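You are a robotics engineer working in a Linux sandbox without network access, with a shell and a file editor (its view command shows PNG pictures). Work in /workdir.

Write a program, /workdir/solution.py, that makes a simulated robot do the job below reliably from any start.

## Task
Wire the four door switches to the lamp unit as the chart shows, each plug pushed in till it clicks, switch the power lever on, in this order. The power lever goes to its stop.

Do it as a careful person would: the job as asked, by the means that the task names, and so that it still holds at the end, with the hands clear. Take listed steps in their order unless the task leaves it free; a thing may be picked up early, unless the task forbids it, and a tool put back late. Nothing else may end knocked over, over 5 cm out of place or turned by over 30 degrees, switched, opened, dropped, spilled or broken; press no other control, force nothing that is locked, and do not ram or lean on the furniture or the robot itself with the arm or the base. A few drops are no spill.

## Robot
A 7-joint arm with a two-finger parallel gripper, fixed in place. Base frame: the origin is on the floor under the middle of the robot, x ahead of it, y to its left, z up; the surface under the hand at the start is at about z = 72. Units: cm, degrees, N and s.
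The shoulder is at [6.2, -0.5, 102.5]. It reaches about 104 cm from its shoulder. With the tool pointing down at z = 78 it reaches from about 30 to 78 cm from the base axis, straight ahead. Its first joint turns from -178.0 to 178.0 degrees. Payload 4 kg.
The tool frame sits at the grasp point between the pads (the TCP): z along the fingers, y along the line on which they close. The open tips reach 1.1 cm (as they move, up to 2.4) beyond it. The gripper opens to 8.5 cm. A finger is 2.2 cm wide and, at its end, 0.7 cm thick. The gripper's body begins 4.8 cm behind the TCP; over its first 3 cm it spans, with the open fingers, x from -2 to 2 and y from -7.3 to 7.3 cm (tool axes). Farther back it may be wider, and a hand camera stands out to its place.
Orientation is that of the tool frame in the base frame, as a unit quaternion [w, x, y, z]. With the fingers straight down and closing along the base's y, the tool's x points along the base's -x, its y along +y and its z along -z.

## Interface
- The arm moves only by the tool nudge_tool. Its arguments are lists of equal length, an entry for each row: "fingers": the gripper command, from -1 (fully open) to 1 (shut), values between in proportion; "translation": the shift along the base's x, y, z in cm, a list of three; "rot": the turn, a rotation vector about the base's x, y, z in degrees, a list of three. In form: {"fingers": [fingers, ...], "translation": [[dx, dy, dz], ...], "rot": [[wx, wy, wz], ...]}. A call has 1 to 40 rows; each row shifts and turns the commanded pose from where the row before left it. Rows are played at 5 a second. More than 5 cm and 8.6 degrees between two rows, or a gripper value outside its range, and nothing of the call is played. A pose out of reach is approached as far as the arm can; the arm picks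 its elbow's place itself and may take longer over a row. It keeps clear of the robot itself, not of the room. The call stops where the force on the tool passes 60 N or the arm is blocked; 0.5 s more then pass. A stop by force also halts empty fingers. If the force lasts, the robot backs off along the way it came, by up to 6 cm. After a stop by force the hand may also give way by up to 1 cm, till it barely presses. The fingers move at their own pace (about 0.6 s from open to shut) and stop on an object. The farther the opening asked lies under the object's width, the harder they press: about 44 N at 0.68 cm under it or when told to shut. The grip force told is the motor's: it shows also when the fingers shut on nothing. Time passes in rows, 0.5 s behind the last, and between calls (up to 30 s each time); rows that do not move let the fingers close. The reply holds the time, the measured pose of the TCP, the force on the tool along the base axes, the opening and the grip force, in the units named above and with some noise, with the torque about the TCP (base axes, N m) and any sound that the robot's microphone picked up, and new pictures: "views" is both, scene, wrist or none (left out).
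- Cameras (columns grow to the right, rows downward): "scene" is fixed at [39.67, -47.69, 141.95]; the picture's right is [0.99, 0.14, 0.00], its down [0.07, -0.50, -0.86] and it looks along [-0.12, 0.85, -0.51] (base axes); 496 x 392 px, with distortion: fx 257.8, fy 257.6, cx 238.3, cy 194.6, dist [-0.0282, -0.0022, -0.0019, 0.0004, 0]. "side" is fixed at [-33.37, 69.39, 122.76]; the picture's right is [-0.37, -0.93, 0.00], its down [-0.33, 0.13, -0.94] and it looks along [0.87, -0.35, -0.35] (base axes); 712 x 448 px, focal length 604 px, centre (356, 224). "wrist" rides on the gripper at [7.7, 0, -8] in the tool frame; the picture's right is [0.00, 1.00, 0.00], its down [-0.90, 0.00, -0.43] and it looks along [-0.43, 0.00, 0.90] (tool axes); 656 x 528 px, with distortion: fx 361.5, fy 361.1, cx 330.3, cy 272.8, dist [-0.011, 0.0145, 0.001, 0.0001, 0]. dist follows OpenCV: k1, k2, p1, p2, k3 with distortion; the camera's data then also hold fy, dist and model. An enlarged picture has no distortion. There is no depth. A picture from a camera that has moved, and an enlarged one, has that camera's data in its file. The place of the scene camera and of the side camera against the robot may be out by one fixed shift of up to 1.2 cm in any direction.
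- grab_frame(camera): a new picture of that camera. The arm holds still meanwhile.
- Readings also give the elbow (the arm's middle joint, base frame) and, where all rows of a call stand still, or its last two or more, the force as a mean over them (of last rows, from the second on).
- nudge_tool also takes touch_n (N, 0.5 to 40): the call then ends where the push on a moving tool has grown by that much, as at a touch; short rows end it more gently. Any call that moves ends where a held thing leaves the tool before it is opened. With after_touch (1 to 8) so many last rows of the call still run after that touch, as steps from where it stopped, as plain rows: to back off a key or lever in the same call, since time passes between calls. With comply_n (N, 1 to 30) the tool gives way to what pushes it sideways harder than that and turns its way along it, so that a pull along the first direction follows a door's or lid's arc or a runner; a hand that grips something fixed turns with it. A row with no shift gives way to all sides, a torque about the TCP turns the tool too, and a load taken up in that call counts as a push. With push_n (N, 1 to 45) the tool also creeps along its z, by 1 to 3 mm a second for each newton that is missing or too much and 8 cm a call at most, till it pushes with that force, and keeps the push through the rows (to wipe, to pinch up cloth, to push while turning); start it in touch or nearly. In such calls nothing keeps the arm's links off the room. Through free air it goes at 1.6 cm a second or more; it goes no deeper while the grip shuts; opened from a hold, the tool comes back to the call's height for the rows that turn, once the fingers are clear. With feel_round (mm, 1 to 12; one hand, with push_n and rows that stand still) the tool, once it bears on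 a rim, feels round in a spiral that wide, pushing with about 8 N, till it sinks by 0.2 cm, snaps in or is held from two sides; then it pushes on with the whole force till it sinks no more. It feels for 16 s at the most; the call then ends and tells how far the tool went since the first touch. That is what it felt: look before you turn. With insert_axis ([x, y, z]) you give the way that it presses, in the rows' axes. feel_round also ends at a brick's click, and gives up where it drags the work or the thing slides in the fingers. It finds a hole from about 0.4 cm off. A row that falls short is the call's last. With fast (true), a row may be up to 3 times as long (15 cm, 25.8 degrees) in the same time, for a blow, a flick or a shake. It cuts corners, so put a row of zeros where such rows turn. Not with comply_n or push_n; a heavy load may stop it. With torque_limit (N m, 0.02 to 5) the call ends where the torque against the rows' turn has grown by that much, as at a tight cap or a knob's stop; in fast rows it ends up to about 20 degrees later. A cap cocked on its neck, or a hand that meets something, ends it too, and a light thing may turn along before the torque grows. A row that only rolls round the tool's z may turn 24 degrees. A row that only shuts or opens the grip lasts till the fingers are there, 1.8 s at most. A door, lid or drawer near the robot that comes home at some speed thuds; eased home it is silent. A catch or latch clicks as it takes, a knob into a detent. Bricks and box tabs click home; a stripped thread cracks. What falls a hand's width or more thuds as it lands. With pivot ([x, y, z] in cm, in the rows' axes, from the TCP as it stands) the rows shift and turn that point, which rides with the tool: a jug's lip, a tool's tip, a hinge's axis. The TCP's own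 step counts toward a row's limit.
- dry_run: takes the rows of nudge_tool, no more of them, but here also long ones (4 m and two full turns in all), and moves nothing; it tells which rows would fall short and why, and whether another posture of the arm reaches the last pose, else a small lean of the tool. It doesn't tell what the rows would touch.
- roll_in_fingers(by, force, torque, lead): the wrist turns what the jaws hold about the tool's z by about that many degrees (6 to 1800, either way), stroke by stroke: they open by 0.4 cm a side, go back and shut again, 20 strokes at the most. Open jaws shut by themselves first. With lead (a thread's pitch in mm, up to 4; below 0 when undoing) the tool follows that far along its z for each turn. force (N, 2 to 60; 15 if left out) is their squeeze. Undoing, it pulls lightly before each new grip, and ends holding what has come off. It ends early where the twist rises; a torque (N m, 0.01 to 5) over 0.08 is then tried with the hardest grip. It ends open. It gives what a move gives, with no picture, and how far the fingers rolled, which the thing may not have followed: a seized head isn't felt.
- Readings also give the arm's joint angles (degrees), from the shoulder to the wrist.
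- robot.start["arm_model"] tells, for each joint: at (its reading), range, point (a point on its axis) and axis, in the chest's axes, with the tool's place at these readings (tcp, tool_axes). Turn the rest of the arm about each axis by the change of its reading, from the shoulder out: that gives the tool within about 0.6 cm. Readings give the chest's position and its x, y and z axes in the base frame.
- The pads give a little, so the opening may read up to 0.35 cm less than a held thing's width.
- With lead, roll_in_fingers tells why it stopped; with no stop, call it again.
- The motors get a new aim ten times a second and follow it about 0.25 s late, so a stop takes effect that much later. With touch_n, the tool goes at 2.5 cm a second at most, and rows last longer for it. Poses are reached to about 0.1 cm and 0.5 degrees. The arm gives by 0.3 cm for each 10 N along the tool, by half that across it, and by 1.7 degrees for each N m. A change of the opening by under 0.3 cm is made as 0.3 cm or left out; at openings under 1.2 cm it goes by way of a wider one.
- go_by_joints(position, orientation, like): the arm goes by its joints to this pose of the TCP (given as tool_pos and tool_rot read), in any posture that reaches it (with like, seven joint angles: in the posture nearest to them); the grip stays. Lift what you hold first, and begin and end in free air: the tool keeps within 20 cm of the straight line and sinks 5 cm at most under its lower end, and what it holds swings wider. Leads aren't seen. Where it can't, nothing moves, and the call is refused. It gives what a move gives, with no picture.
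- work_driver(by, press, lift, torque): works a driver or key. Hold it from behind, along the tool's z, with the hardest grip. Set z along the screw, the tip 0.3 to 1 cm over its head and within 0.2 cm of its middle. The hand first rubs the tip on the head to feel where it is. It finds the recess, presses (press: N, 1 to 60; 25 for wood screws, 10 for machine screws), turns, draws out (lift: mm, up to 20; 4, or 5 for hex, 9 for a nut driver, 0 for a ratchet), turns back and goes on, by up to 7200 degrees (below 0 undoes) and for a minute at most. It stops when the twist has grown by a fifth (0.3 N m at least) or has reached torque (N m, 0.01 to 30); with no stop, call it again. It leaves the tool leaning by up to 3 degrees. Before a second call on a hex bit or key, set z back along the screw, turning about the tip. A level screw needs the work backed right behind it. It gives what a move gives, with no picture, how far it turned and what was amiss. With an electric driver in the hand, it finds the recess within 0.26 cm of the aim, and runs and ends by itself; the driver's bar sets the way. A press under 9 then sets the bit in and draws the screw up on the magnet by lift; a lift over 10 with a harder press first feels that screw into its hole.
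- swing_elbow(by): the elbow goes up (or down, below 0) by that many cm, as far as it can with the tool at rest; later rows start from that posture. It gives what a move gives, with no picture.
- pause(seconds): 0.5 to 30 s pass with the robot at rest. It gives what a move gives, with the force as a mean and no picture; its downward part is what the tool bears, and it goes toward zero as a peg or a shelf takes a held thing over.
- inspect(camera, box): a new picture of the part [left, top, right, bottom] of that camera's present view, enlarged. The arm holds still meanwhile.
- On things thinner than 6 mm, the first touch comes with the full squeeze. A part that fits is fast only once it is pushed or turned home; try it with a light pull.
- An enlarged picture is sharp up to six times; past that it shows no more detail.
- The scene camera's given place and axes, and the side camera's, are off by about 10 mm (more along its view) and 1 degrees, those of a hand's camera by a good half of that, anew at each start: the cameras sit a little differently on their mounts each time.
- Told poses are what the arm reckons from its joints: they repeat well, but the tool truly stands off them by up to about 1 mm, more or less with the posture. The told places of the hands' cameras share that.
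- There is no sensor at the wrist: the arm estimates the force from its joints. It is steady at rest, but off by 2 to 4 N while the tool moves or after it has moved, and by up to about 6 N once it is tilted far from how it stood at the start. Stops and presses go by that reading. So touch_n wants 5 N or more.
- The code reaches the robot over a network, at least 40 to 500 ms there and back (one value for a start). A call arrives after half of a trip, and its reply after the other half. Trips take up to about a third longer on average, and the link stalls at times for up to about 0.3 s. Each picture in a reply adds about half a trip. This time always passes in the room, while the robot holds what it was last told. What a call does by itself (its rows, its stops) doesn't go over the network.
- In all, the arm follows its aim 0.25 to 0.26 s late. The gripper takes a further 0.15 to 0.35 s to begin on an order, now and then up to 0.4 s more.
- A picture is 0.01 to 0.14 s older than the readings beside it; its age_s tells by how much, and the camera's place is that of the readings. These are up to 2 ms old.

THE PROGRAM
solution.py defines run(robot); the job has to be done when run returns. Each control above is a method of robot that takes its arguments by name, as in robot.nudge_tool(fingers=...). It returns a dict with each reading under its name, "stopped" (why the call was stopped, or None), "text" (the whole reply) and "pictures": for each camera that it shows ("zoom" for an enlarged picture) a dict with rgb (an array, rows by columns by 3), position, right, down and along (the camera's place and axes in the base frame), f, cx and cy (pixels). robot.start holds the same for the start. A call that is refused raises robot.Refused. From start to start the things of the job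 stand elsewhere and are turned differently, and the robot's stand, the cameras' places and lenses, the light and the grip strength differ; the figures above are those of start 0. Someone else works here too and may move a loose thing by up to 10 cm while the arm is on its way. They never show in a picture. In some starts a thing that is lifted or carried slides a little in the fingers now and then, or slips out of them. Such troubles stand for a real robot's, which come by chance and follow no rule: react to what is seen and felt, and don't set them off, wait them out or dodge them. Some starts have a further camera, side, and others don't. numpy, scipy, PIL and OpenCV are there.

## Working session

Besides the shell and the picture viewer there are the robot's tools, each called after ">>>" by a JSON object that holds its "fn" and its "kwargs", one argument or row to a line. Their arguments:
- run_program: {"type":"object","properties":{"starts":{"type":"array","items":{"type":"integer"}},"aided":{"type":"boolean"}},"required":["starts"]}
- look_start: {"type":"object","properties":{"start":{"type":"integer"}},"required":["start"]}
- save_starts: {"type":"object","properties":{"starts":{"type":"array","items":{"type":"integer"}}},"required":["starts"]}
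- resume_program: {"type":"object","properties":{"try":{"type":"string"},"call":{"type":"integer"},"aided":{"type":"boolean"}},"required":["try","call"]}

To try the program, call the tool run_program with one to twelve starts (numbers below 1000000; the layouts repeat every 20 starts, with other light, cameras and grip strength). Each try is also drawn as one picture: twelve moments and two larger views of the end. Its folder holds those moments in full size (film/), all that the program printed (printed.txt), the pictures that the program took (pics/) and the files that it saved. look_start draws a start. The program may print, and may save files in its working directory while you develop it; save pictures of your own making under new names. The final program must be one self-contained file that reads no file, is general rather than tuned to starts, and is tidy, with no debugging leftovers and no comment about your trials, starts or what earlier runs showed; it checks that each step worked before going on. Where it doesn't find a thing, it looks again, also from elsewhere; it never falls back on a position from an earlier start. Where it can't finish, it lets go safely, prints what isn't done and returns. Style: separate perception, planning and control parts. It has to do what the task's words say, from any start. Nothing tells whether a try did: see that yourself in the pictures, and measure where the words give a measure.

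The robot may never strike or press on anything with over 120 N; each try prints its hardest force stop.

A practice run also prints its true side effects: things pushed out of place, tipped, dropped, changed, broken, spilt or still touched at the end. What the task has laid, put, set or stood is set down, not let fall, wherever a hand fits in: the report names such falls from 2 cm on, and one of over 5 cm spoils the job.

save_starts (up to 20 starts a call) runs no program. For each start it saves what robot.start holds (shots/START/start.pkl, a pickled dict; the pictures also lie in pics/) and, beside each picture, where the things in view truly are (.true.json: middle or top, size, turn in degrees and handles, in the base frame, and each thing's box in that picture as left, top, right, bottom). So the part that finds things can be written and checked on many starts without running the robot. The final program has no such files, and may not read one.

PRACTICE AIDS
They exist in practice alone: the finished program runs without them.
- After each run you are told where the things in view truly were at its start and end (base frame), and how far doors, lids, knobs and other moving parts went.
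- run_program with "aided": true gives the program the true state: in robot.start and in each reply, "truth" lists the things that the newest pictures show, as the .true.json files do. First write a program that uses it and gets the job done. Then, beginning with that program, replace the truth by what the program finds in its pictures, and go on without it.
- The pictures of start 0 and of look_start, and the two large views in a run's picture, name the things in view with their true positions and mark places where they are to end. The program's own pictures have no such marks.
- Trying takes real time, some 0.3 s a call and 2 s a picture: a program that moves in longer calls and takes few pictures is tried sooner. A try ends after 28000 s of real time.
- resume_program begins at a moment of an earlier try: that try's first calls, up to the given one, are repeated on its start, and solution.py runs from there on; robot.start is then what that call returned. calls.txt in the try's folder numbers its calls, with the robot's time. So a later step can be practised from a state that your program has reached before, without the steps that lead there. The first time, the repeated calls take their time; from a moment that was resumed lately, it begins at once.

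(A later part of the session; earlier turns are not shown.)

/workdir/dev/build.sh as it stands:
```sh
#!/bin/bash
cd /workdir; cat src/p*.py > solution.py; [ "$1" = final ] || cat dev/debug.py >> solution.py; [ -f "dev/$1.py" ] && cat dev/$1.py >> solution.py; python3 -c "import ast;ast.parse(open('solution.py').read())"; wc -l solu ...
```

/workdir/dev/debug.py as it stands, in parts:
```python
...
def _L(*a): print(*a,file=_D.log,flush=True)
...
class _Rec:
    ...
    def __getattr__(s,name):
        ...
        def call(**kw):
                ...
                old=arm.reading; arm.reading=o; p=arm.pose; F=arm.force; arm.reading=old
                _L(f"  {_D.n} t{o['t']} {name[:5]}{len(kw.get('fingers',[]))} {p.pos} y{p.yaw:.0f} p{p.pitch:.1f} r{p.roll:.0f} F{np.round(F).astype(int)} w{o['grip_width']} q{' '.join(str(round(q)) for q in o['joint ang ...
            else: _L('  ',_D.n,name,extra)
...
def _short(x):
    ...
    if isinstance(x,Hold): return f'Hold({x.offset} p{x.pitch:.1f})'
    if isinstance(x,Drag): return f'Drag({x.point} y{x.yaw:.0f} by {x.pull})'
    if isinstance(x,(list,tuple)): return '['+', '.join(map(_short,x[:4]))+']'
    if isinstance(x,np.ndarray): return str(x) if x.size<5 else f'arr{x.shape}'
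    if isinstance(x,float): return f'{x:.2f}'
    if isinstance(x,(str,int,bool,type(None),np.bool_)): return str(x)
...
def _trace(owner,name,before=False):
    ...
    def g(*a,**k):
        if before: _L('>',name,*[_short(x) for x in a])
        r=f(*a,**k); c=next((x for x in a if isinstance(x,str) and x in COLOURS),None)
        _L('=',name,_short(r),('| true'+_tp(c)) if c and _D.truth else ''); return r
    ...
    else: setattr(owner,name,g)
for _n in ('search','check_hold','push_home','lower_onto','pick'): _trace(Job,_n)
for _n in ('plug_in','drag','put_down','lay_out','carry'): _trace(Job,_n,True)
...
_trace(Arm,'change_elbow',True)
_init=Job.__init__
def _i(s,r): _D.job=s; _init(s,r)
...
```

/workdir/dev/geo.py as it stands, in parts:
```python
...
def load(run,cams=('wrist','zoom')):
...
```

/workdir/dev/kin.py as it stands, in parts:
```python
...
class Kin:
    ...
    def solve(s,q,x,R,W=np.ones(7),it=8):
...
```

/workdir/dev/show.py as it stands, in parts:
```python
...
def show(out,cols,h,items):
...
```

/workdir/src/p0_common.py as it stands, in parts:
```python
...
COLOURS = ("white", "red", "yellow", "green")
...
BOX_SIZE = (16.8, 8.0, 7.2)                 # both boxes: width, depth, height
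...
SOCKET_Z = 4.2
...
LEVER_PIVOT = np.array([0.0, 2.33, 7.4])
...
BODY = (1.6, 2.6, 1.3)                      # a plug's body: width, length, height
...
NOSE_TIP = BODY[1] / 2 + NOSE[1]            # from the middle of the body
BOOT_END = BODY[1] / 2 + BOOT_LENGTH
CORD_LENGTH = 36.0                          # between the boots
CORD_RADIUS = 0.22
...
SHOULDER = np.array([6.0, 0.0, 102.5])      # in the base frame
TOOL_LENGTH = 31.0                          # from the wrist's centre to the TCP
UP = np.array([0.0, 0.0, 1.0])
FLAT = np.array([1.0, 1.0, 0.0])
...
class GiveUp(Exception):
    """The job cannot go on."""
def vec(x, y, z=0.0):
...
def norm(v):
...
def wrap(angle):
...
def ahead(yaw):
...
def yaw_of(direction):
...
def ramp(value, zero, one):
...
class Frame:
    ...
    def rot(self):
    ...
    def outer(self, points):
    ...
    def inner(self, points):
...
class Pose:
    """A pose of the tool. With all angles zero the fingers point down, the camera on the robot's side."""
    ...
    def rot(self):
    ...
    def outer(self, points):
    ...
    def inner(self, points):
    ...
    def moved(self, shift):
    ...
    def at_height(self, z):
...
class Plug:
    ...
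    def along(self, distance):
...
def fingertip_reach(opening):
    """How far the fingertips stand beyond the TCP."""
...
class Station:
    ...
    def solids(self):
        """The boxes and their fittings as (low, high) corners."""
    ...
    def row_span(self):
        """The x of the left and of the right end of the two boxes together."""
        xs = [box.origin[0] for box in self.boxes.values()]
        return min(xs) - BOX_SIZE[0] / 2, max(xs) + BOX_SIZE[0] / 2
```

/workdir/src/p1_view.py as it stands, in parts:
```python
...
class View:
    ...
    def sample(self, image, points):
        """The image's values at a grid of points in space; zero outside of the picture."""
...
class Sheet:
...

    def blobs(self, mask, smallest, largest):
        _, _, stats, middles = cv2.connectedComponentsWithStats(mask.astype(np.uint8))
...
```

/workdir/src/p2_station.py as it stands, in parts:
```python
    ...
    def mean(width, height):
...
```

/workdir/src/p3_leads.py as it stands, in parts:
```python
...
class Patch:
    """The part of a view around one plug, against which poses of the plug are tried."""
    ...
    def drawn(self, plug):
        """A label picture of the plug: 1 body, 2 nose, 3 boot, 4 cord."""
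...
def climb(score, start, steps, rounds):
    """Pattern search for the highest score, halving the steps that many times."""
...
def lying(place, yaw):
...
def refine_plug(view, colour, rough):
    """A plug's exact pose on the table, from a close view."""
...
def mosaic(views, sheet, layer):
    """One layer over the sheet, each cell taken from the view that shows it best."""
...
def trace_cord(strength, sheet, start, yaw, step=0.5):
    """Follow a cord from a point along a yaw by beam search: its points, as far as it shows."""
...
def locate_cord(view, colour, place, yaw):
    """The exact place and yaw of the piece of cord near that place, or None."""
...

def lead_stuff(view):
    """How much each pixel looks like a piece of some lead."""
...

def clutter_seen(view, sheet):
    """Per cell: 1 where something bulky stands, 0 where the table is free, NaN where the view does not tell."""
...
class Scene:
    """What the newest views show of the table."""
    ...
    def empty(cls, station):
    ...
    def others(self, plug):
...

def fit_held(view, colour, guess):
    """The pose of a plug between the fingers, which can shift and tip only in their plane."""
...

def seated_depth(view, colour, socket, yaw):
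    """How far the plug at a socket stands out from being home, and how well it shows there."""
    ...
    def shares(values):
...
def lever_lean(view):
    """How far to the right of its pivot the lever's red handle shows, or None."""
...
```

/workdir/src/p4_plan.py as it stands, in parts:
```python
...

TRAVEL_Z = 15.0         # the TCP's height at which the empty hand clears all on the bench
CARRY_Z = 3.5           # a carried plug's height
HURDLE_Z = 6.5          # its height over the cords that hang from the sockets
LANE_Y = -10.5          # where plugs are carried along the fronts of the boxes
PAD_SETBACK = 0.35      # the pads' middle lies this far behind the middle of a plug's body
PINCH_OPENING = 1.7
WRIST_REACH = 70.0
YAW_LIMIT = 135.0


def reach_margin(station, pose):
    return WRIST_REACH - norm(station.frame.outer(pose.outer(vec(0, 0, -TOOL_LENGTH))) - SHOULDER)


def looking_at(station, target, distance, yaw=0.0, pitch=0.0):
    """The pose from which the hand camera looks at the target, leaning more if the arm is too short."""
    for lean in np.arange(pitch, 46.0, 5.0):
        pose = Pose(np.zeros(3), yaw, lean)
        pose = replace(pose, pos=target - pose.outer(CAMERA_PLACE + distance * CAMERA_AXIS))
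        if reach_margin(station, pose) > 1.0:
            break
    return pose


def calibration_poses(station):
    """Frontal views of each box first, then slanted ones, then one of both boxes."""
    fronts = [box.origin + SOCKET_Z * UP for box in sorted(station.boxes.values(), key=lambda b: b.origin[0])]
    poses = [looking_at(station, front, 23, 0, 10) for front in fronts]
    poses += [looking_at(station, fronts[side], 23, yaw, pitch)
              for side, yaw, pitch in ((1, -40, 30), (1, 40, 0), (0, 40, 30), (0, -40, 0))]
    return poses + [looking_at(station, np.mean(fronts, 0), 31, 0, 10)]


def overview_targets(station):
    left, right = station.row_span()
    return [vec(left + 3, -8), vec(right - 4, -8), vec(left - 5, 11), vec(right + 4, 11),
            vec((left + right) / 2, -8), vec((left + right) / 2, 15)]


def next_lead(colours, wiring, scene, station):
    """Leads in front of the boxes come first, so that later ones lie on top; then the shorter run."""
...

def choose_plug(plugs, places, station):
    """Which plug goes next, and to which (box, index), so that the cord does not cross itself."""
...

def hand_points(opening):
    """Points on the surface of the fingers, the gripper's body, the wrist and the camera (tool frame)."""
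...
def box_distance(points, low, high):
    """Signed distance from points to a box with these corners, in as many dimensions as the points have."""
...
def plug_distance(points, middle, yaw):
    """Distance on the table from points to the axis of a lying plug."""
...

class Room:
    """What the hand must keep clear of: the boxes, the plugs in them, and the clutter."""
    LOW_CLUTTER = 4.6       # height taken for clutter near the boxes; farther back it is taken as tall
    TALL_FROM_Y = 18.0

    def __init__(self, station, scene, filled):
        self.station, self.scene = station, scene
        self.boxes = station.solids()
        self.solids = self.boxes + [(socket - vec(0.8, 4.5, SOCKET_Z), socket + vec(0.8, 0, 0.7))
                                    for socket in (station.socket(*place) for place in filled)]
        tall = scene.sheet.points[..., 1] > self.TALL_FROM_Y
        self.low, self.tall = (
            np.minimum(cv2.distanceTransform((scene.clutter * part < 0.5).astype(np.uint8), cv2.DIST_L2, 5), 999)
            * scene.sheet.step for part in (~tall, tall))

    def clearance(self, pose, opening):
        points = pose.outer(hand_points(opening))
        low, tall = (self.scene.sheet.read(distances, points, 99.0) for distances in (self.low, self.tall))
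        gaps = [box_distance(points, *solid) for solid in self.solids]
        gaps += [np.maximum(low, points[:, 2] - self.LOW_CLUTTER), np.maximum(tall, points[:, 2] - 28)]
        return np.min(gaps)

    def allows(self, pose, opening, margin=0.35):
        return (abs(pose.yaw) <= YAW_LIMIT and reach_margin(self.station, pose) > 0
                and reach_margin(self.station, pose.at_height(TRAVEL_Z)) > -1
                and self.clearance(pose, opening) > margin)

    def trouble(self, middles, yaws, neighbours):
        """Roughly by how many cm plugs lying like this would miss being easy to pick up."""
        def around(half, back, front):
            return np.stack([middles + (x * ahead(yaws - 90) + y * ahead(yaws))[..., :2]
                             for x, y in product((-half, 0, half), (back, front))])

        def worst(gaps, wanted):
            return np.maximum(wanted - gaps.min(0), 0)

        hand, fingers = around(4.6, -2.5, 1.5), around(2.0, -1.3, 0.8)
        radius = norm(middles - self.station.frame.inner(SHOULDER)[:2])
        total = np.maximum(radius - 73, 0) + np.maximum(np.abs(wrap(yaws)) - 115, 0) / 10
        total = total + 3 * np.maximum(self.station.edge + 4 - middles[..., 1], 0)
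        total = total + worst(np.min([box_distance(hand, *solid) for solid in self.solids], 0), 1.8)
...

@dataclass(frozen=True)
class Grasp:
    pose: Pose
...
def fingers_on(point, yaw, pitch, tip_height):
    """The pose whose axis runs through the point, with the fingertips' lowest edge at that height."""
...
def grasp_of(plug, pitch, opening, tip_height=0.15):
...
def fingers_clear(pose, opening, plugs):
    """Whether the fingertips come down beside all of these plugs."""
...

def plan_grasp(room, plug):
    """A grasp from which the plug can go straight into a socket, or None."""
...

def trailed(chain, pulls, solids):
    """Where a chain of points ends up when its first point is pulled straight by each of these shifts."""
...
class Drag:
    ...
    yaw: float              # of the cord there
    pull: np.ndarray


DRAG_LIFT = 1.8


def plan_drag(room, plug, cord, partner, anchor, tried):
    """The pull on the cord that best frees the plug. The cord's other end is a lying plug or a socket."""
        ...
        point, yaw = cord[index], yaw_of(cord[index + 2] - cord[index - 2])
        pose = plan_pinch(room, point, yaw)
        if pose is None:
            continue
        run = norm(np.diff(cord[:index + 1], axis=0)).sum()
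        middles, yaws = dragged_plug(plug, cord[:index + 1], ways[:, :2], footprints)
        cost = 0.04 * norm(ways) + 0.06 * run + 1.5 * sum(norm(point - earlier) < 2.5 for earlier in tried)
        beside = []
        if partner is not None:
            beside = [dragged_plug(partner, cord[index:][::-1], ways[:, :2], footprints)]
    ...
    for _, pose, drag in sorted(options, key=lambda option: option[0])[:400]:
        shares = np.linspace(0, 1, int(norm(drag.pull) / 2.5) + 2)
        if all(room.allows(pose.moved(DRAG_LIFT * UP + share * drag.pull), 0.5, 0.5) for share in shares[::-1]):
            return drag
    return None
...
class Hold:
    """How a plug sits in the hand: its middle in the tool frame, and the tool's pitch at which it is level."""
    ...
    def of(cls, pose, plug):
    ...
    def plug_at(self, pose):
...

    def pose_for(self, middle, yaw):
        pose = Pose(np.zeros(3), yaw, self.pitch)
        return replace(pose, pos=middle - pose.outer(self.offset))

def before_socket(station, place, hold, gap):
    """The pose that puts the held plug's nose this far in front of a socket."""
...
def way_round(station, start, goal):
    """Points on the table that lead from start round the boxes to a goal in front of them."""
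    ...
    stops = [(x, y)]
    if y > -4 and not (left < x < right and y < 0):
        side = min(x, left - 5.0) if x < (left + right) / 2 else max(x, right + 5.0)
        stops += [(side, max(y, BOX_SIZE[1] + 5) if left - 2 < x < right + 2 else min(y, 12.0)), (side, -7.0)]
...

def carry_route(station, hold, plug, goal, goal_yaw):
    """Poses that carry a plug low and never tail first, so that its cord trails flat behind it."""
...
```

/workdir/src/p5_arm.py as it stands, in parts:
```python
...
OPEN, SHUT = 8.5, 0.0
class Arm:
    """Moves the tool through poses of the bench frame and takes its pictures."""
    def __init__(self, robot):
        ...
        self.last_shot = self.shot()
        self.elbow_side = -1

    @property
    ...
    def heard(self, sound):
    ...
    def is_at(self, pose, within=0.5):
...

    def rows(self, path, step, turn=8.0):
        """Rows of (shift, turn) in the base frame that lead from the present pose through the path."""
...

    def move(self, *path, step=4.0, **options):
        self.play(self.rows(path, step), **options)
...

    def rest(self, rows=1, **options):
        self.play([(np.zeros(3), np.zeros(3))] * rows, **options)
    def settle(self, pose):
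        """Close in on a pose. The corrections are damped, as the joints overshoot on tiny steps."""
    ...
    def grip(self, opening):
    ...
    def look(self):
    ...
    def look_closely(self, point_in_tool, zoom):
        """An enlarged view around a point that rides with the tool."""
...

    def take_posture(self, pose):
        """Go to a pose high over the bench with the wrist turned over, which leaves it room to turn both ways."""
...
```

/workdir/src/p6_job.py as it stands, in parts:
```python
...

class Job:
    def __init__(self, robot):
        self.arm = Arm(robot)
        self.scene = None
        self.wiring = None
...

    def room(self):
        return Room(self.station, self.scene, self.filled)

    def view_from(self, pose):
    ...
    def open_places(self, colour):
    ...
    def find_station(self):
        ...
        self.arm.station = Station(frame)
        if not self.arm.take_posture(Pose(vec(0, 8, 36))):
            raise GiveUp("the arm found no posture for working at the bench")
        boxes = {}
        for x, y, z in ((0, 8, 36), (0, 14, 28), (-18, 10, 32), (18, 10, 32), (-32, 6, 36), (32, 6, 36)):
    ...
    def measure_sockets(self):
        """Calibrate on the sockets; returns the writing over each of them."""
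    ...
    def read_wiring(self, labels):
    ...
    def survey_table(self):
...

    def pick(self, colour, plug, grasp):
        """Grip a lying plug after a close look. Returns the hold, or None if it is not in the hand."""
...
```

```bash
cd /workdir; cp -r src /tmp/src_old; python3 - <<'E'
import re
p='src/p4_plan.py'; s=open(p).read()
def sub(a,b):
    global s
    assert s.count(a)==1,(s.count(a),a); s=s.replace(a,b)
def between(a,b,new):
    global s
    i=s.index(a); j=s.index(b,i) if b else len(s); s=s[:i]+new+s[j:]

between('TRAVEL_Z = 15.0','def looking_at','''TRAVEL_Z = 15.0         # the TCP's height at which the empty hand clears all on the bench
CARRY_Z = 3.5           # a carried plug's height
HURDLE_Z = 8.0          # its height over the cords that hang from the sockets
LANE_Y = -10.0          # where plugs are carried along the fronts of the boxes
PAD_SETBACK = 0.45      # the pads' middle lies this far behind the middle of a plug's body
PINCH_OPENING = 1.7
WRIST_REACH = (25.6, 70.5)
YAW_LIMIT = 168.0


class Joints:
    """A model of the arm's joints, which the robot always moves as little as it can."""
    ELBOW, LOWEST_ELBOW = 3, 100.0

    def __init__(self, start):
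        model, chest, origin = start["arm_model"], np.array(start["chest axes"]), np.array(start["chest position"])
        self.zero, self.limits = np.array(model["at"]), np.array(model["range"])
        self.points, self.tcp = model["point"] @ chest + origin, model["tcp"] @ chest + origin
        self.axes, self.tool_axes = model["axis"] @ chest, (model["tool_axes"] @ chest).T

    def place(self, postures):
        """For each posture: the TCP, the tool's axes, and the joints' points and axes."""
        turn, shift = np.tile(np.eye(3), (len(postures), 1, 1)), np.zeros((len(postures), 3))
        points, axes = [], []
        for point, axis, angles in zip(self.points, self.axes, np.radians(postures - self.zero).T):
            points.append(turn @ point + shift)
            axes.append(turn @ axis)
            turn = turn @ Rot.from_rotvec(np.outer(angles, axis)).as_matrix()
            shift = points[-1] - turn @ point
        return turn @ self.tcp + shift, turn @ self.tool_axes, np.stack(points, 1), np.stack(axes, 1)

    def approach(self, postures, pos, rot, steps):
        """The postures moved towards a pose of the base frame, and the room left to their limits in degrees."""
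        for _ in range(steps):
            tcp, tool, points, axes = self.place(postures)
            miss = np.c_[(pos - tcp) / 30, (rot * Rot.from_matrix(tool).inv()).as_rotvec()]
            effect = np.concatenate([np.cross(axes, tcp[:, None] - points) / 30, axes], -1)
            change = (effect @ np.linalg.solve(effect.transpose(0, 2, 1) @ effect + 1e-4 * np.eye(6), miss[..., None]))
            postures = postures + np.degrees(change[..., 0] / np.maximum(1, 2 * norm(change[..., 0]))[:, None])
        room = np.minimum(postures - self.limits[:, 0], self.limits[:, 1] - postures)
        lost = (norm(miss) > 0.03) | (room[:, self.ELBOW] < 0.5)
        room[:, self.ELBOW] = 2 * (points[:, self.ELBOW, 2] - self.LOWEST_ELBOW)
        return postures, np.where(lost, -np.inf, room.min(1))

    def leeway(self, postures, frame, way):
        """For each posture, the least room to the limits while the tool follows the way."""
        least = np.inf
        for pose in way:
            postures, room = self.approach(postures, frame.outer(pose.pos), frame.rot * pose.rot, 3)
            least = np.minimum(least, room)
        return least

    def postures(self, frame, pose):
        """A spread of postures that put the tool at the pose."""
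        seeds = np.random.default_rng(0).uniform(*self.limits.T, (400, 7))
        target = frame.outer(pose.pos), frame.rot * pose.rot
        postures, room = self.approach(wrap(self.approach(seeds, *target, 30)[0]), *target, 1)
        return postures[room > 5]


def way_through(start, path, step, turn):
    """Poses from the start through the path, at most that many cm and degrees apart."""
    way = [start]
    for goal in path:
        angles = np.array([[pose.yaw, pose.pitch, pose.roll] for pose in (way[-1], goal)])
        count = int(max(norm(goal.pos - way[-1].pos) / step, norm(angles[1] - angles[0]) / turn)) + 1
        way += [Pose(pos, *angle) for pos, angle in
                zip(np.linspace(way[-1].pos, goal.pos, count + 1)[1:], np.linspace(*angles, count + 1)[1:])]
    return way


def overhead(start, goal):
    """The path up, over and down from one pose to another."""
    return [pose.at_height(max(pose.pos[2], TRAVEL_Z)) for pose in (start, goal)] + [goal]


def reach_margin(station, pose):
    """By how many cm the wrist is neither too near the shoulder nor too far from it."""
    distance = norm(station.frame.outer(pose.outer(vec(0, 0, -TOOL_LENGTH))) - SHOULDER)
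    return min(distance - WRIST_REACH[0], WRIST_REACH[1] - distance)


''')
between('def choose_plug','def hand_points','''def choose_plug(plugs, places, station, crowded):
    """Which plug goes next, and to which (box, index).

    The plug on the sockets' side leads, so that the other one is not twisted off its flat side.
    It goes to the far socket and draws the other after it, but only along a free lane.
    """
    def travel(plug, place):
        return abs(station.socket(*place)[0] - plug.pos[0])

    plug = plugs[0]
    if len(plugs) == len(places) == 2:
        rightwards = ahead(np.mean([plug.yaw for plug in plugs]) - 90)
        pairs = zip(sorted(plugs, key=lambda plug: plug.pos @ rightwards),
                    sorted(places, key=lambda place: station.socket(*place)[0]))
        plug, _ = max(pairs, key=lambda pair: travel(*pair))
    nearest, *_, farthest = sorted(2 * places, key=lambda place: travel(plug, place))
    return plug, nearest if crowded or (plug.pos[1] > -4 and not station.in_front(plug.pos)) else farthest


''')
between('class Room:','@dataclass(frozen=True)\nclass Grasp','''class Room:
    """What the hand must keep clear of while it handles one lead: boxes, clutter and the other leads."""
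    LOW_CLUTTER = 4.6       # height taken for clutter near the boxes; farther back it is taken as tall
    TALL_FROM_Y = 18.0

    def __init__(self, station, scene, filled, colour):
        self.station, self.scene, self.colour = station, scene, colour
        self.boxes = station.solids()
        sockets = [station.socket(*place) for place in filled]
        self.solids = self.boxes + [(at - vec(0.8, 4.5, SOCKET_Z), at + vec(0.8, 0, 0.7)) for at in sockets]
        self.wired = [at[0] for at in sockets]
        self.wired_by_others = [at[0] for at, owner in zip(sockets, filled.values()) if owner != colour]
        tall = scene.sheet.points[..., 1] > self.TALL_FROM_Y
        self.low, self.tall = (scene.sheet.distances(scene.clutter * part > 0.5) for part in (~tall, tall))

    @cached_property
    def foreign(self):
        """Distances to the other leads."""
        sheet = self.scene.sheet
        seen = mosaic(self.scene.views, sheet, lambda v: v.sample(other_leads(v, self.colour), sheet.points + 0.3 * UP))
        return sheet.distances(seen > 0.3)

    @staticmethod
    def from_cords(points, sockets_x):
        """Distance on the table from the strip in which the cords of these sockets hang."""
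        if not sockets_x:
            return np.full(points.shape[:-1], 99.0)
        return box_distance(points[..., :2], vec(min(sockets_x), -14), vec(max(sockets_x), 0))

    def clearance(self, pose, opening):
        points = pose.outer(hand_points(opening))
        low, tall = (self.scene.sheet.read(distances, points, 99.0) for distances in (self.low, self.tall))
        gaps = [box_distance(points, *solid) for solid in self.solids]
        gaps += [np.maximum(low, points[:, 2] - self.LOW_CLUTTER), np.maximum(tall, points[:, 2] - 28)]
        return np.min(gaps)

    def allows(self, pose, opening, margin=0.35):
        return (abs(pose.yaw) <= YAW_LIMIT and reach_margin(self.station, pose) > 0
                and reach_margin(self.station, pose.at_height(TRAVEL_Z)) > -1
                and self.clearance(pose, opening) > margin)

    def trouble(self, middles, yaws, neighbours):
        """Roughly by how many cm plugs lying like this would miss being easy to pick up."""
        def around(half, back, front):
            return np.stack([middles + (x * ahead(yaws - 90) + y * ahead(yaws))[..., :2]
                             for x, y in product((-half, 0, half), (back, front))])

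        def worst(gaps, wanted):
            return np.maximum(wanted - gaps.min(0), 0)

        hand, fingers, read = around(4.6, -2.5, 1.5), around(2.0, -1.3, 0.8), self.scene.sheet.read
        radius = norm(middles - 4 * ahead(yaws)[..., :2] - self.station.frame.inner(SHOULDER)[:2])
        return (np.maximum(radius - 65, 0) + np.maximum(27 - radius, 0)
                + np.maximum(np.abs(wrap(yaws)) - 115, 0) / 15
                + 3 * np.maximum(self.station.edge + 4 - middles[..., 1], 0)
                + worst(np.min([box_distance(hand, *solid) for solid in self.solids], 0), 1.8)
                + worst(read(np.minimum(self.low, self.tall - 3), fingers), 2.5)
                + worst(read(self.foreign, fingers, 99.0), 1.2)
                + 0.25 * worst(self.from_cords(fingers, self.wired_by_others), 3.0)
                + sum(1.5 * worst(plug_distance(fingers, *neighbour), 2.2) for neighbour in neighbours))


''')
between('def plan_grasp','def trailed','''def plan_grasp(room, plug, place):
    """A grasp from which the plug can go straight into that socket, or None."""
    for pitch, opening in product((10, 15, 5, 20, 25, 0), (3.0, 2.3)):
        grasp = grasp_of(plug, pitch, opening)
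        ready = before_socket(room.station, place, Hold.of(grasp.pose, plug), 1.0)
        if (room.allows(grasp.pose, opening) and reach_margin(room.station, ready) > 0
                and fingers_clear(grasp.pose, opening, room.scene.others(plug))):
            return grasp
    return None


def plan_pinch(room, point, yaw):
    """A pose for pinching the cord that runs through the point along that yaw, or None."""
    plugs = [plug for plugs in room.scene.plugs.values() for plug in plugs]
    headings = sorted((wrap(yaw), wrap(yaw + 180)), key=abs)
    for (pitch, skew), heading in product(((0, 0), (8, 0), (-8, 0), (15, 0), (8, 20), (8, -20), (22, 0),
                                           (15, 25), (15, -25)), headings):
        lowest = point * FLAT + CORD_RADIUS * UP + np.clip(pitch / 25, -0.8, 0.8) * ahead(heading + skew)
        pose = fingers_on(lowest, heading + skew, pitch, 0.0)
        if room.allows(pose, PINCH_OPENING, 0.5) and fingers_clear(pose, PINCH_OPENING, plugs):
            return pose
    return None


''')
sub('''        pose = plan_pinch(room, point, yaw)
        if pose is None:
            continue
''','''        pose = plan_pinch(room, point, yaw)
        if pose is None:
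            continue
        crowding = max(2.2 - room.scene.sheet.read(room.foreign, point[None], 99.0)[0], 0)
''')
sub('''1.5 * sum(norm(point - earlier) < 2.5 for earlier in tried)
''','''1.5 * sum(norm(point - earlier) < 2.5 for earlier in tried)
        cost += 4 * crowding + 0.03 * norm(middles - vec(np.mean(room.station.row_span()), LANE_Y)[:2])
''')
sub('''    pull: np.ndarray


DRAG_LIFT = 1.8
''','''    pull: np.ndarray

    def path(self, pinch):
        lifted = pinch.moved(1.8 * UP)
        return [lifted, lifted.moved(self.pull), pinch.moved(self.pull + 0.6 * UP)]
''')
sub('''        shares = np.linspace(0, 1, int(norm(drag.pull) / 2.5) + 2)
        if all(room.allows(pose.moved(DRAG_LIFT * UP + share * drag.pull), 0.5, 0.5) for share in shares[::-1]):
''','''        lifted, *rest = drag.path(pose)
        if all(room.allows(step, 0.5, 0.5) for step in way_through(lifted, rest, 2.5, 90)[::-1]):
''')
sub('''    def pose_for(self, middle, yaw):
        pose = Pose(np.zeros(3), yaw, self.pitch)
''','''    def pose_for(self, middle, yaw, tilt=0.0):
        pose = Pose(np.zeros(3), yaw, self.pitch + tilt)
''')
sub('''    if y > -4 and not (left < x < right and y < 0):
''','''    if y > -4 and not station.in_front(start):
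''')
between('def carry_route',None,'''def carrying(room, hold, point, yaw):
    """The pose that holds the plug over a point: low, but over what is wired, and leaning if reach asks for it."""
    height = CARRY_Z + (HURDLE_Z - CARRY_Z) * ramp(room.from_cords(point, room.wired), 9.0, 4.0)
    poses = [hold.pose_for(point + z * UP, yaw, tilt) for z in np.arange(height, 14.0, 1.5)
             for tilt in (0, -6, 6, -12, 12, -20, 20, -28)]
    return next((pose for pose in poses if reach_margin(room.station, pose) > 0
                 and room.clearance(pose, BODY[0]) > 1.4), poses[0])


def carry_route(room, hold, plug, goal, goal_yaw):
    """Poses that carry a plug never tail first, so that its cord trails flat behind it."""
    stops, yaw = way_round(room.station, plug.pos, goal), plug.yaw
    route = [carrying(room, hold, stops[0], yaw)]
    for start, end in zip(stops, stops[1:]):
        heading = yaw_of(end - start)
        if abs(heading) > 140:
            heading = abs(heading) * np.sign(start[0] - goal[0])
        turned = np.clip(goal_yaw, heading - 65, heading + 65) if norm(end - start) > 4 else yaw
        count = int(norm(end - start) / 3.5) + 2
        route += [carrying(room, hold, point, turned if index else (yaw + turned) / 2)
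                  for index, point in enumerate(np.linspace(start, end, count + 1)[1:])]
        yaw = turned
    return route + [carrying(room, hold, stops[-1], goal_yaw)]


def route_to_socket(room, hold, plug, place):
    """The route along the lane to a socket, and the path from its end to just before the socket."""
    station = room.station
    ready = before_socket(station, place, hold, 1.0)
    route = carry_route(room, hold, plug, vec(station.socket(*place)[0], LANE_Y + 1.5), ready.yaw)
    over = ready.at_height(max(route[-1].pos[2], ready.pos[2] + 2))
    return route, [route[-1].at_height(over.pos[2]), over, ready]


def spot_to_lay(room, plug, anchor):
    """A free place and a yaw for laying a held plug down with its cord drawn out straight."""
    left, right = room.station.row_span()
    spots = np.array([vec(x, y) for x in np.arange(left - 9, right + 8, 2.0) for y in (-7, -9, -11, -13)])
    origin = plug.pos if anchor is None else anchor
    yaws = np.clip(yaw_of(spots - origin), -75, 75)
    stretch = norm((spots - origin) * FLAT)
    cost = 0.2 * np.abs(stretch - (CORD_LENGTH - 5)) + 99 * (stretch > CORD_LENGTH - 4)
    cost += room.trouble(spots[:, :2], yaws, [(other.pos[:2], other.yaw) for other in room.scene.others(plug)])
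    return spots[cost.argmin()], yaws[cost.argmin()]


''')
open(p,'w').write(s)

p='src/p0_common.py'; s=open(p).read()
sub('''        return min(xs) - BOX_SIZE[0] / 2, max(xs) + BOX_SIZE[0] / 2
''','''        return min(xs) - BOX_SIZE[0] / 2, max(xs) + BOX_SIZE[0] / 2

    def in_front(self, point):
        left, right = self.row_span()
        return left < point[0] < right and point[1] < 0
''')
open(p,'w').write(s)

p='src/p1_view.py'; s=open(p).read()
sub('''    def blobs(self''','''    def distances(self, mask):
        """From each cell to the nearest one of the mask."""
        return np.minimum(cv2.distanceTransform((~mask).astype(np.uint8), cv2.DIST_L2, 5), 999) * self.step

    def blobs(self''')
open(p,'w').write(s)

p='src/p3_leads.py'; s=open(p).read()
between('def lead_stuff','def clutter_seen','''def other_leads(view, colour):
    """How much each pixel looks like a piece of a lead of another colour."""
    maps = dict(view.maps, white=view.maps["white"] * ramp(view.maps["light"], 0.95, 1.1))
    own = cv2.dilate(maps[colour], np.ones((5, 5), np.uint8))
    return np.maximum.reduce([maps[other] for other in COLOURS if other != colour]) * (1 - own) * view.clear


''')
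between('def fit_held','def seated_depth','''def nose_sag(view, colour, plug):
    """How far a held plug's nose shows under where it should be; None if the plug does not show."""
    visible = 1.0 - cv2.dilate(view.fingers, np.ones((9, 9), np.uint8))
    patch = Patch(view, colour, plug.pos, 60, visible.astype(np.float32))
    sight = (plug.pos - view.pos) / norm(plug.pos - view.pos)
    across = np.cross(plug.axes[:, 0], sight)

    def slid(values):
        return replace(plug, pos=plug.pos + values[:2] @ [across, sight], pitch=plug.pitch + values[2])

    def score(values):
        return patch.score(slid(values)) - 0.1 * values[1] ** 2 - 2e-4 * values[2] ** 2

    seen = slid(climb(score, np.zeros(3), [0.3, 0.3, 6], 5)[0])
    if np.average(patch.tinted, weights=patch.visible * (patch.drawn(seen) == 1) + 1e-6) < 0.5:
        return None
    return (plug.along(NOSE_TIP) - seen.along(NOSE_TIP)) @ across / (across @ plug.axes[:, 2])


def between_fingers(view, colour, pose, opening):
    """Whether a piece of another lead lies where the fingers will come down and close."""
    x, y = np.meshgrid(np.arange(-1.3, 1.3, 0.1), np.arange(-opening / 2 - 0.6, opening / 2 + 0.6, 0.1))
    points = pose.outer(np.stack([x, y, 0 * x + fingertip_reach(opening)], -1)) * FLAT + 0.3 * UP
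    return view.sample(other_leads(view, colour), points).sum() * 0.01 > 0.12


''')
open(p,'w').write(s)

p='src/p5_arm.py'; s=open(p).read()
sub('''        self.elbow_side = -1
''','''        self.joints = Joints(robot.start)
        self.popped = False             # whether a plug was heard to come out of its socket
''')
between('    def rows(self','    def move(self','''    def rows(self, path, step):
        """Rows of (shift, turn) in the base frame that lead from the present pose through the path."""
        way, to_base = way_through(self.pose, path, step, 7.2), self.station.frame.rot
        return [(to_base.apply(b.pos - a.pos), to_base.apply((b.rot * a.rot.inv()).as_rotvec(degrees=True)))
                for a, b in zip(way, way[1:])]

    def play(self, rows, **options):
        for first in range(0, len(rows), 40):
            shifts, turns = np.transpose(rows[first:first + 40], (1, 0, 2)).tolist()
            self.reading = self.robot.nudge_tool(fingers=[1 - 2 * self.opening / OPEN] * len(shifts),
                                                 translation=shifts, rot=turns, **options)
            self.popped |= self.heard("pop")
            if self.stopped or "out of reach" in self.reading["text"]:
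                break

''')
sub('''    def rest(self''','''    def push(self, way, length, force):
        """Push along a way until the force has grown by that much, and ease off; tells whether it clicked."""
        start = self.pose.pos
        self.shift(length * way, 0.15, touch_n=force)
        clicked = self.heard("snap")
        unspent = length - (self.pose.pos - start) @ way
        if not self.stopped and unspent > 0.6:
            self.shift((0.4 - unspent) * way, 0.3)
        return clicked

    def rest(self''')
between('    def take_posture',None,'''    def prepare(self, path):
        """Change the arm's posture if its joints could not follow the path; tells whether they can now."""
        def leeway(postures, start):
            return self.joints.leeway(postures, frame, way_through(start, overhead(start, path[0]) + path, 5.0, 15.0))

        frame, angles = self.station.frame, np.array([self.reading["joint angles"]], float)
        present = leeway(angles, self.pose)[0]
        if present > 10:
            return True
        home = Pose(vec(frame.inner(SHOULDER)[0], self.station.edge + 8, 36))
        postures = self.joints.postures(frame, home)
        room = leeway(postures, home)
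        merit = np.minimum(room, 30) - 0.03 * norm(postures - angles)
        better = [postures[index] for index in np.argsort(-merit) if room[index] > max(present + 4, 0)]
        if better:
            self.move(self.pose.at_height(max(self.pose.pos[2], TRAVEL_Z)), step=3.0)
            self.move(home)
        return any(self.take_posture(home, posture) for posture in better[:20]) or present > 0

    def take_posture(self, pose, angles):
        frame = self.station.frame
        try:
            self.reading = self.robot.go_by_joints(
                position=frame.outer(pose.pos).tolist(), like=angles.tolist(),
                orientation=np.roll((frame.rot * pose.rot).as_quat(), 1).tolist())
        except self.robot.Refused:
            return False
        return True

    def travel(self, goal, opening=OPEN, then=()):
        """Take the empty hand up, over and down to a pose, ready for the path to follow; tells whether it is."""
        if not self.prepare([goal, *then]) and then:
            return False
        raised, *rest = overhead(self.pose, goal)
        if not self.is_at(raised):
            self.move(raised, step=3.0)
        self.opening = opening
        self.move(*rest)
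        return self.is_at(goal)


''')
open(p,'w').write(s)

p='src/p6_job.py'; s=open(p).read()
sub('''class Job:
''','''class Job:
    AIMS = ((0, 0), (0, 0.35), (0, -0.35), (0.25, 0), (-0.25, 0), (0, 0.7))     # sideways and up, to find a hole

''')
sub('''    def room(self):
        return Room(self.station, self.scene, self.filled)
''','''    def room(self, colour):
        return Room(self.station, self.scene, self.filled, colour)
''')
sub('''        if not self.arm.take_posture(Pose(vec(0, 8, 36))):
            raise GiveUp("the arm found no posture for working at the bench")
''','')
between('    def pick(self',None,'''    def pick(self, room, plug, place, grasp):
        """Grip a lying plug after a close look. Returns the hold, or None if it is not in the hand."""
        arm = self.arm
        route, approach = route_to_socket(room, Hold.of(grasp.pose, plug), plug, place)
        if not arm.travel(grasp.pose.at_height(TRAVEL_Z), grasp.opening, [grasp.pose, *route, *approach]):
            return None
        view = arm.look()
        seen = refine_plug(view, room.colour, plug)
        if seen.match < 0.6 or norm(seen.pos - plug.pos) > 1.2:
            return None
        grasp = grasp_of(seen, grasp.pose.pitch, grasp.opening)
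        if between_fingers(view, room.colour, grasp.pose, grasp.opening):
            grasp = grasp_of(seen, grasp.pose.pitch, grasp.opening, tip_height=0.5)
        if room.clearance(grasp.pose, grasp.opening) < 0.1:
            return None
        if self.lower_onto(grasp.pose) < 0.5:
            if arm.stopped:
                arm.shift(0.15 * UP, 0.2)
            arm.grip(SHUT)
            if BODY[2] - 0.15 < arm.width < BODY[0] + 0.25:
                return Hold.of(arm.pose, seen)
        self.let_go(grasp.opening)
        return None

    @property
    def held_square(self):
        return abs(self.arm.width - BODY[0]) < 0.055

    def carry(self, route):
        """Tells whether the held plug came all the way. Where its cord snags, the hand gives way."""
        arm = self.arm
        arm.move(*route, step=2.0, touch_n=14)
        if arm.stopped:
            nearest = np.argmin([norm(pose.pos - arm.pose.pos) for pose in route])
            arm.move(route[max(nearest - 1, 0)], step=1.0, touch_n=14)
        return arm.is_at(route[-1])

    def checked_hold(self, colour, hold):
        """The hold with a slide of the plug taken into account, or None if it no longer serves."""
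        if not self.held_square:
            return None
        pose = self.arm.pose
        plug = hold.plug_at(pose)
        sag = nose_sag(self.arm.look_closely(hold.offset, 2.6), colour, plug)
        if sag is None or abs(sag) > 0.8:
            return None
        return hold if abs(sag) < 0.2 else Hold.of(pose, replace(plug, pos=plug.pos - sag * plug.axes[:, 2]))

    def anchor(self, colour):
        """Where the lead's cord leaves the plug that is already in, or None."""
        return next((self.station.socket(*place) - (BOOT_END + BODY[1] / 2) * ahead(0)
                     for place, owner in self.filled.items() if owner == colour), None)

    def put_down(self, colour, hold):
        arm = self.arm
        plug = hold.plug_at(arm.pose)
        if arm.width > 1.0:
            low = hold.pose_for(plug.pos * FLAT + BODY[2] / 2 * UP, plug.yaw, min(plug.pitch, 0) / 2)
            arm.move(low.moved(1.5 * UP), step=1.0, touch_n=12)
            arm.move(low, step=0.3, touch_n=7)
        self.let_go(3.0)
        self.last_seen[colour] = plug.pos

    def lay_out(self, room, hold):
        """Draw the cord out straight and lay the plug down, whereupon the cord's twist turns it flat."""
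        if self.arm.width > 1.0:
            plug = hold.plug_at(self.arm.pose)
            self.carry(carry_route(room, hold, plug, *spot_to_lay(room, plug, self.anchor(room.colour))))
        self.put_down(room.colour, hold)

    def find_hole(self, place, hold):
        """Feel for the socket with the held plug; tells whether its nose is in."""
        arm, yaw = self.arm, self.station.boxes[place[0]].yaw
        for sideways, up in self.AIMS:
            arm.settle(before_socket(self.station, place, hold, 0.5).moved(sideways * ahead(yaw - 90) + up * UP))
            arm.shift(2.2 * ahead(yaw), 0.12, touch_n=11)
            if not self.held_square:
                break
            if (hold.plug_at(arm.pose).along(NOSE_TIP) - self.station.socket(*place)) @ ahead(yaw) > 0.33:
                return True
            arm.shift(-0.7 * ahead(yaw), 0.3)
        return False

    def nose_is_held(self, yaw):
        """Whether a socket keeps the held plug from moving sideways."""
        arm, start = self.arm, self.arm.pose
        arm.shift(0.7 * ahead(yaw - 90), 0.1, touch_n=6)
        held = arm.stopped
        arm.move(start, step=0.3)
        return held

    def press_from_behind(self, place):
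        """Push on the back of a plug that is part way in, the fingers astride its boot; tells whether it clicked."""
        arm, socket, yaw = self.arm, self.station.socket(*place), self.station.boxes[place[0]].yaw
        behind = fingers_on(socket - (NOSE_TIP + BODY[1] / 2 + 1.1) * ahead(yaw), yaw, 5, SOCKET_Z - 0.9)
        if not arm.travel(behind.at_height(TRAVEL_Z), 2.6, [behind]):
            return False
        self.lower_onto(behind)
        arm.grip(1.0)
        arm.shift(1.5 * ahead(yaw), 0.15, touch_n=8)
        clicked = arm.heard("snap") or arm.push(ahead(yaw), 4.5, 38)
        arm.shift(-0.4 * ahead(yaw), 0.2)
        self.let_go(2.6)
        return clicked

    def plug_in(self, room, plug, place, grasp):
        """Pick a plug up and push it home; tells whether it clicked in."""
        arm, yaw = self.arm, self.station.boxes[place[0]].yaw
        hold = self.pick(room, plug, place, grasp)
        if hold is None:
            return False
        route, approach = route_to_socket(room, hold, hold.plug_at(arm.pose), place)
        checked = self.held_square and self.carry(route) and self.checked_hold(room.colour, hold)
        if checked:
            arm.move(*approach, step=1.0, touch_n=14)
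            if self.find_hole(place, checked):
                clicked = arm.heard("snap") or arm.push(ahead(yaw), 4.0, 36)
                if clicked or self.nose_is_held(yaw):
                    self.let_go(2.8)
                    self.filled[place] = room.colour
                    return clicked or self.press_from_behind(place)
            arm.shift(-2.5 * ahead(yaw), 0.3)
            arm.move(arm.pose.at_height(approach[0].pos[2]), route[-1], step=1.0)
        self.lay_out(room, hold)
        return False

    def drag(self, room, drag):
        """Pinch the cord, pull it along just over the table and let it go."""
        arm, pose = self.arm, plan_pinch(room, drag.point, drag.yaw)
        if not arm.travel(pose.at_height(TRAVEL_Z), PINCH_OPENING, [pose, *drag.path(pose)]):
            return
        view = arm.look()
        found = locate_cord(view, room.colour, drag.point, drag.yaw)
        pose = found and plan_pinch(room, *found)
        if not pose or between_fingers(view, room.colour, pose, PINCH_OPENING):
            return
        arm.move(pose.at_height(TRAVEL_Z))
        if self.lower_onto(pose.moved(-0.2 * UP)) < 0.7:
            arm.shift(0.12 * UP, 0.2)
            arm.grip(SHUT)
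            if 0.08 < arm.width < 0.6:
                arm.move(*drag.path(arm.pose), step=1.2)
        self.let_go(PINCH_OPENING)

    def free(self, colour, plug, plugs, tried):
        """Pull on the cord so that the plug comes to lie where it can be picked up."""
        partner = next((other for other in plugs if other is not plug), None)
        self.overview(plug.along(-8) * FLAT)
        room = self.room(colour)
        cord = trace_cord(self.scene.cord(colour), self.scene.sheet, plug.along(-BOOT_END), plug.yaw + 180)
        drag = plan_drag(room, plug, cord, partner, self.anchor(colour), tried)
        if drag is not None:
            tried.append(drag.point)
            self.drag(room, drag)
            self.last_seen[colour] = plug.pos + drag.pull / 2

    def wire(self, colour):
        tried, failed_at = [], None
        for _ in range(10):
            if self.arm.popped:
                self.check_sockets()
            places = self.open_places(colour)
            if not places:
                return
            plugs = self.search(colour)
            if not plugs:
                return
            room = self.room(colour)
            plug, place = choose_plug(plugs, places, self.station, len(room.wired_by_others) > 2)
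            grasp = plan_grasp(room, plug, place)
            if grasp is None or (failed_at is not None and norm(plug.pos - failed_at) < 1.0):
                self.free(colour, plug, plugs, tried)
                failed_at = None
            elif self.plug_in(room, plug, place, grasp):
                slack = self.last_seen[colour] - self.station.socket(*place)
                self.last_seen[colour] = self.station.socket(*place) + slack * min(1.0, CORD_LENGTH / norm(slack))
            elif place in self.filled:
                self.check_sockets()
            else:
                failed_at = plug.pos

    def check_sockets(self):
        """Look at every plug that should be in, press home those that stand out and strike off those that are gone."""
        self.arm.popped = False
        for name, box in self.station.boxes.items():
            doubtful = [place for place in self.filled if place[0] == name]
            for turn, pitch in ((0, -10), (30, 0), (-30, 0)):
                if not doubtful:
                    break
                view = self.view_from(looking_at(self.station, box.outer(vec(0, -2, SOCKET_Z)), 24, box.yaw + turn, pitch))
                for place in list(doubtful):
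                    depth, showing = seated_depth(view, self.filled[place], self.station.socket(*place), box.yaw)
                    if showing > 0.45 and (depth < 0.3 or (depth < 1.1 and self.press_from_behind(place))):
                        doubtful.remove(place)
            for place in doubtful:
                self.last_seen[self.filled.pop(place)] = self.station.socket(*place)

    # ---- the lever

    def switch_on(self):
        arm = self.arm
        start = Pose(LEVER_PIVOT + vec(-3.4, 0, 4.0))
        for _ in range(3):
            arm.travel(start.at_height(TRAVEL_Z), SHUT, [start, start.moved(vec(3.3, 0))])
            arm.move(start, step=0.5, touch_n=7)
            arm.shift(vec(3.3, 0), 0.1, touch_n=9)
            arm.shift(vec(-1.0, 0), 0.3)
            lean = lever_lean(self.view_from(looking_at(self.station, LEVER_PIVOT + 2.3 * UP, 22, 0, -15)))
            if lean is not None and lean > 0.5:
                self.switched_on = True
                return

    def unwired(self):
        return [colour for colour in COLOURS if self.wiring is None or self.open_places(colour)]

    def run(self):
        self.find_station()
        self.read_wiring(self.measure_sockets())
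        self.survey_table()
        order = wiring_order(self.wiring, self.scene, self.station)
        for _ in range(3):
            for colour in order:
                self.wire(colour)
            self.check_sockets()
            if not self.unwired():
                self.switch_on()
                return


def run(robot):
    job = Job(robot)
    try:
        job.run()
    except GiveUp as reason:
        print("Stopped:", reason)
    for colour in job.unwired():
        print(f"Not done: the {colour} lead is not plugged in at both ends.")
    if not job.switched_on:
        print("Not done: the power is not switched on.")
''')
open(p,'w').write(s)
p='src/p4_plan.py'; s=open(p).read()
between('def next_lead','def choose_plug','''def wiring_order(wiring, scene, station):
    """Leads in front of the boxes come first, so that later ones lie on top; then the shorter run."""
    def rank(colour):
        behind = any(plug.pos[1] > 0 for plug in scene.plugs[colour][:2])
        return behind, norm(np.subtract(*[station.socket(*place) for place in wiring[colour].items()]))

    return sorted(wiring, key=rank)


''')
open(p,'w').write(s)

p='dev/debug.py'; s=open(p).read()
between("for _n in ('search'","_init=Job",'''for _n in ('search','checked_hold','find_hole','lower_onto','pick','nose_is_held','press_from_behind','check_sockets'): _trace(Job,_n)
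for _n in ('plug_in','drag','put_down','lay_out','carry'): _trace(Job,_n,True)
for _n in ('plan_grasp','plan_drag','refine_plug','between_fingers','locate_cord','calibrate','seated_depth','lever_lean','nose_sag'): _trace(globals(),_n)
_trace(Arm,'push')
_prep=Arm.prepare
def _p(s,path):
    r=_prep(s,path)
    if not r: _L('! NOPOSTURE')
    return r
Arm.prepare=_p
''')
sub("    if isinstance(x,Drag):","    if isinstance(x,Room): return x.colour\n    if isinstance(x,Drag):")
sub("c=next((x for x in a if isinstance(x,str) and x in COLOURS),None)","c=next((getattr(x,'colour',x) for x in a if isinstance(x,Room) or isinstance(x,str) and x in COLOURS),None)")
sub("w{o['grip_width']} q","w{o['grip_width']} g{o['grasp_force']:.0f} q")
sub("if isinstance(x,float)","if isinstance(x,(float,np.floating))")
open(p,'w').write(s)
E
dev/build.sh; cat > dev/t9.py <<'E'
from lib import *
from kin import station
import time
st=station('014_start21',31); start=pickle.load(open('/workdir/shots/1/start.pkl','rb')); J=Joints(start)
print(st.frame.inner(SHOULDER), st.edge)
home=Pose(vec(st.frame.inner(SHOULDER)[0],st.edge+8,36)); t=time.time(); P=J.postures(st.frame,home); print(len(P),time.time()-t)
sc=Scene.empty(st)
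for plug,place,filled in ((lying((8,-11.7),-124),('door',2),{}),(lying((-31,-5),72),('lamp',3),{('door',2):'w',('lamp',0):'w'}),(lying((-33.6,15.8),-24),('door',3),{('door',1):'w',('lamp',3):'w'}),(lying((-37.6,17.8),-24),('lamp',2),{('door',1):'w',('lamp',3):'w'}),(lying((12.6,18.4),-12),('door',0),{('door',1):'w',('lamp',3):'w'}),(lying((-5,-15),-160),('lamp',0),{('door',2):'w'})):
    room=Room(st,sc,filled,'red'); g=plan_grasp(room,plug,place)
    if g is None: print('none'); continue
    t=time.time(); r,a=route_to_socket(room,Hold.of(g.pose,plug),plug,place); t1=time.time()
    path=[g.pose.at_height(15),g.pose,*r,*a]; lw=J.leeway(P,st.frame,way_through(home,overhead(home,path[0])+path,5,15))
    print(g.pose.pitch,len(r),'t',round(t1-t,2),round(time.time()-t1,2),'best',lw.max().round(),'n>10',(lw>10).sum(),P[lw.argmax()].round())
    if place==('door',3): print([(*p.pos.round().astype(int).tolist(),round(p.yaw),round(p.pitch)) for p in r+a])
for pose in calibration_poses(st)+[looking_at(st,t,34,0,-10) for t in overview_targets(st)]: print(round(reach_margin(st,pose),1),J.leeway(P,st.frame,way_through(home,overhead(home,pose),5,15)).max().round(),end=' | ')
E
cd dev; python3 t9.py
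```

```text
1866 solution.py
[ -0.86 -45.76  30.43] -18.531158980033755
128 0.14522123336791992
10 13 t 0.05 0.26 best 24.0 n>10 25 [-14.  26. -87.  92.  26.  87. 151.]
20 16 t 0.05 0.29 best 24.0 n>10 24 [109.  32. 105.  96. 149. -93.  41.]
10 21 t 0.07 0.31 best 24.0 n>10 27 [-14.  26. -87.  92.  26.  87. 151.]
[(-34, 15, 6, -24, 10), (-35, 14, 6, -57, 10), (-35, 13, 6, -90, 4), (-36, 12, 6, -90, 4), (-36, 9, 6, -102, 10), (-36, 7, 6, -115, 10), (-36, 4, 6, -115, 10), (-36, 1, 6, -115, 10), (-36, -1, 6, -115, 10), (-36, -4, 6, -115, 10), (-36, -7, 6, -115, 10), (-35, -8, 6, -88, 10), (-33, -9, 6, -62, 10), (-32, -10, 7, -62, 10), (-29, -10, 9, -41, 10), (-27, -10, 10, -19, 10), (-24, -10, 10, -19, 10), (-21, -10, 10, -19, 10), (-19, -10, 10, -19, 10), (-16, -9, 10, -19, 10), (-16, -9, 10, 0, 10), (-16, -9, 10, 0, 10), (-16, -4, 10, 0, 10), (-16, -4, 6, 0, 10)]
15 27 t 0.09 0.38 best -inf n>10 0 [ 158.  -20.   93.   96. -160.  -84.  -22.]
5 27 t 0.08 0.35 best 22.0 n>10 32 [ -14.   31.  -94.   92. -149.  -90.  -36.]
10 5 t 0.02 0.23 best 24.0 n>10 15 [-14.  26. -87.  92.  26.  87. 151.]
19.3 26.0 | 14.0 26.0 | 7.2 26.0 | 21.9 26.0 | 4.5 26.0 | 18.0 26.0 | 14.6 26.0 | 16.8 25.0 | 21.4 26.0 | 1.7 21.0 | 5.3 20.0 | 22.2 26.0 | 2.2 16.0 | 
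```

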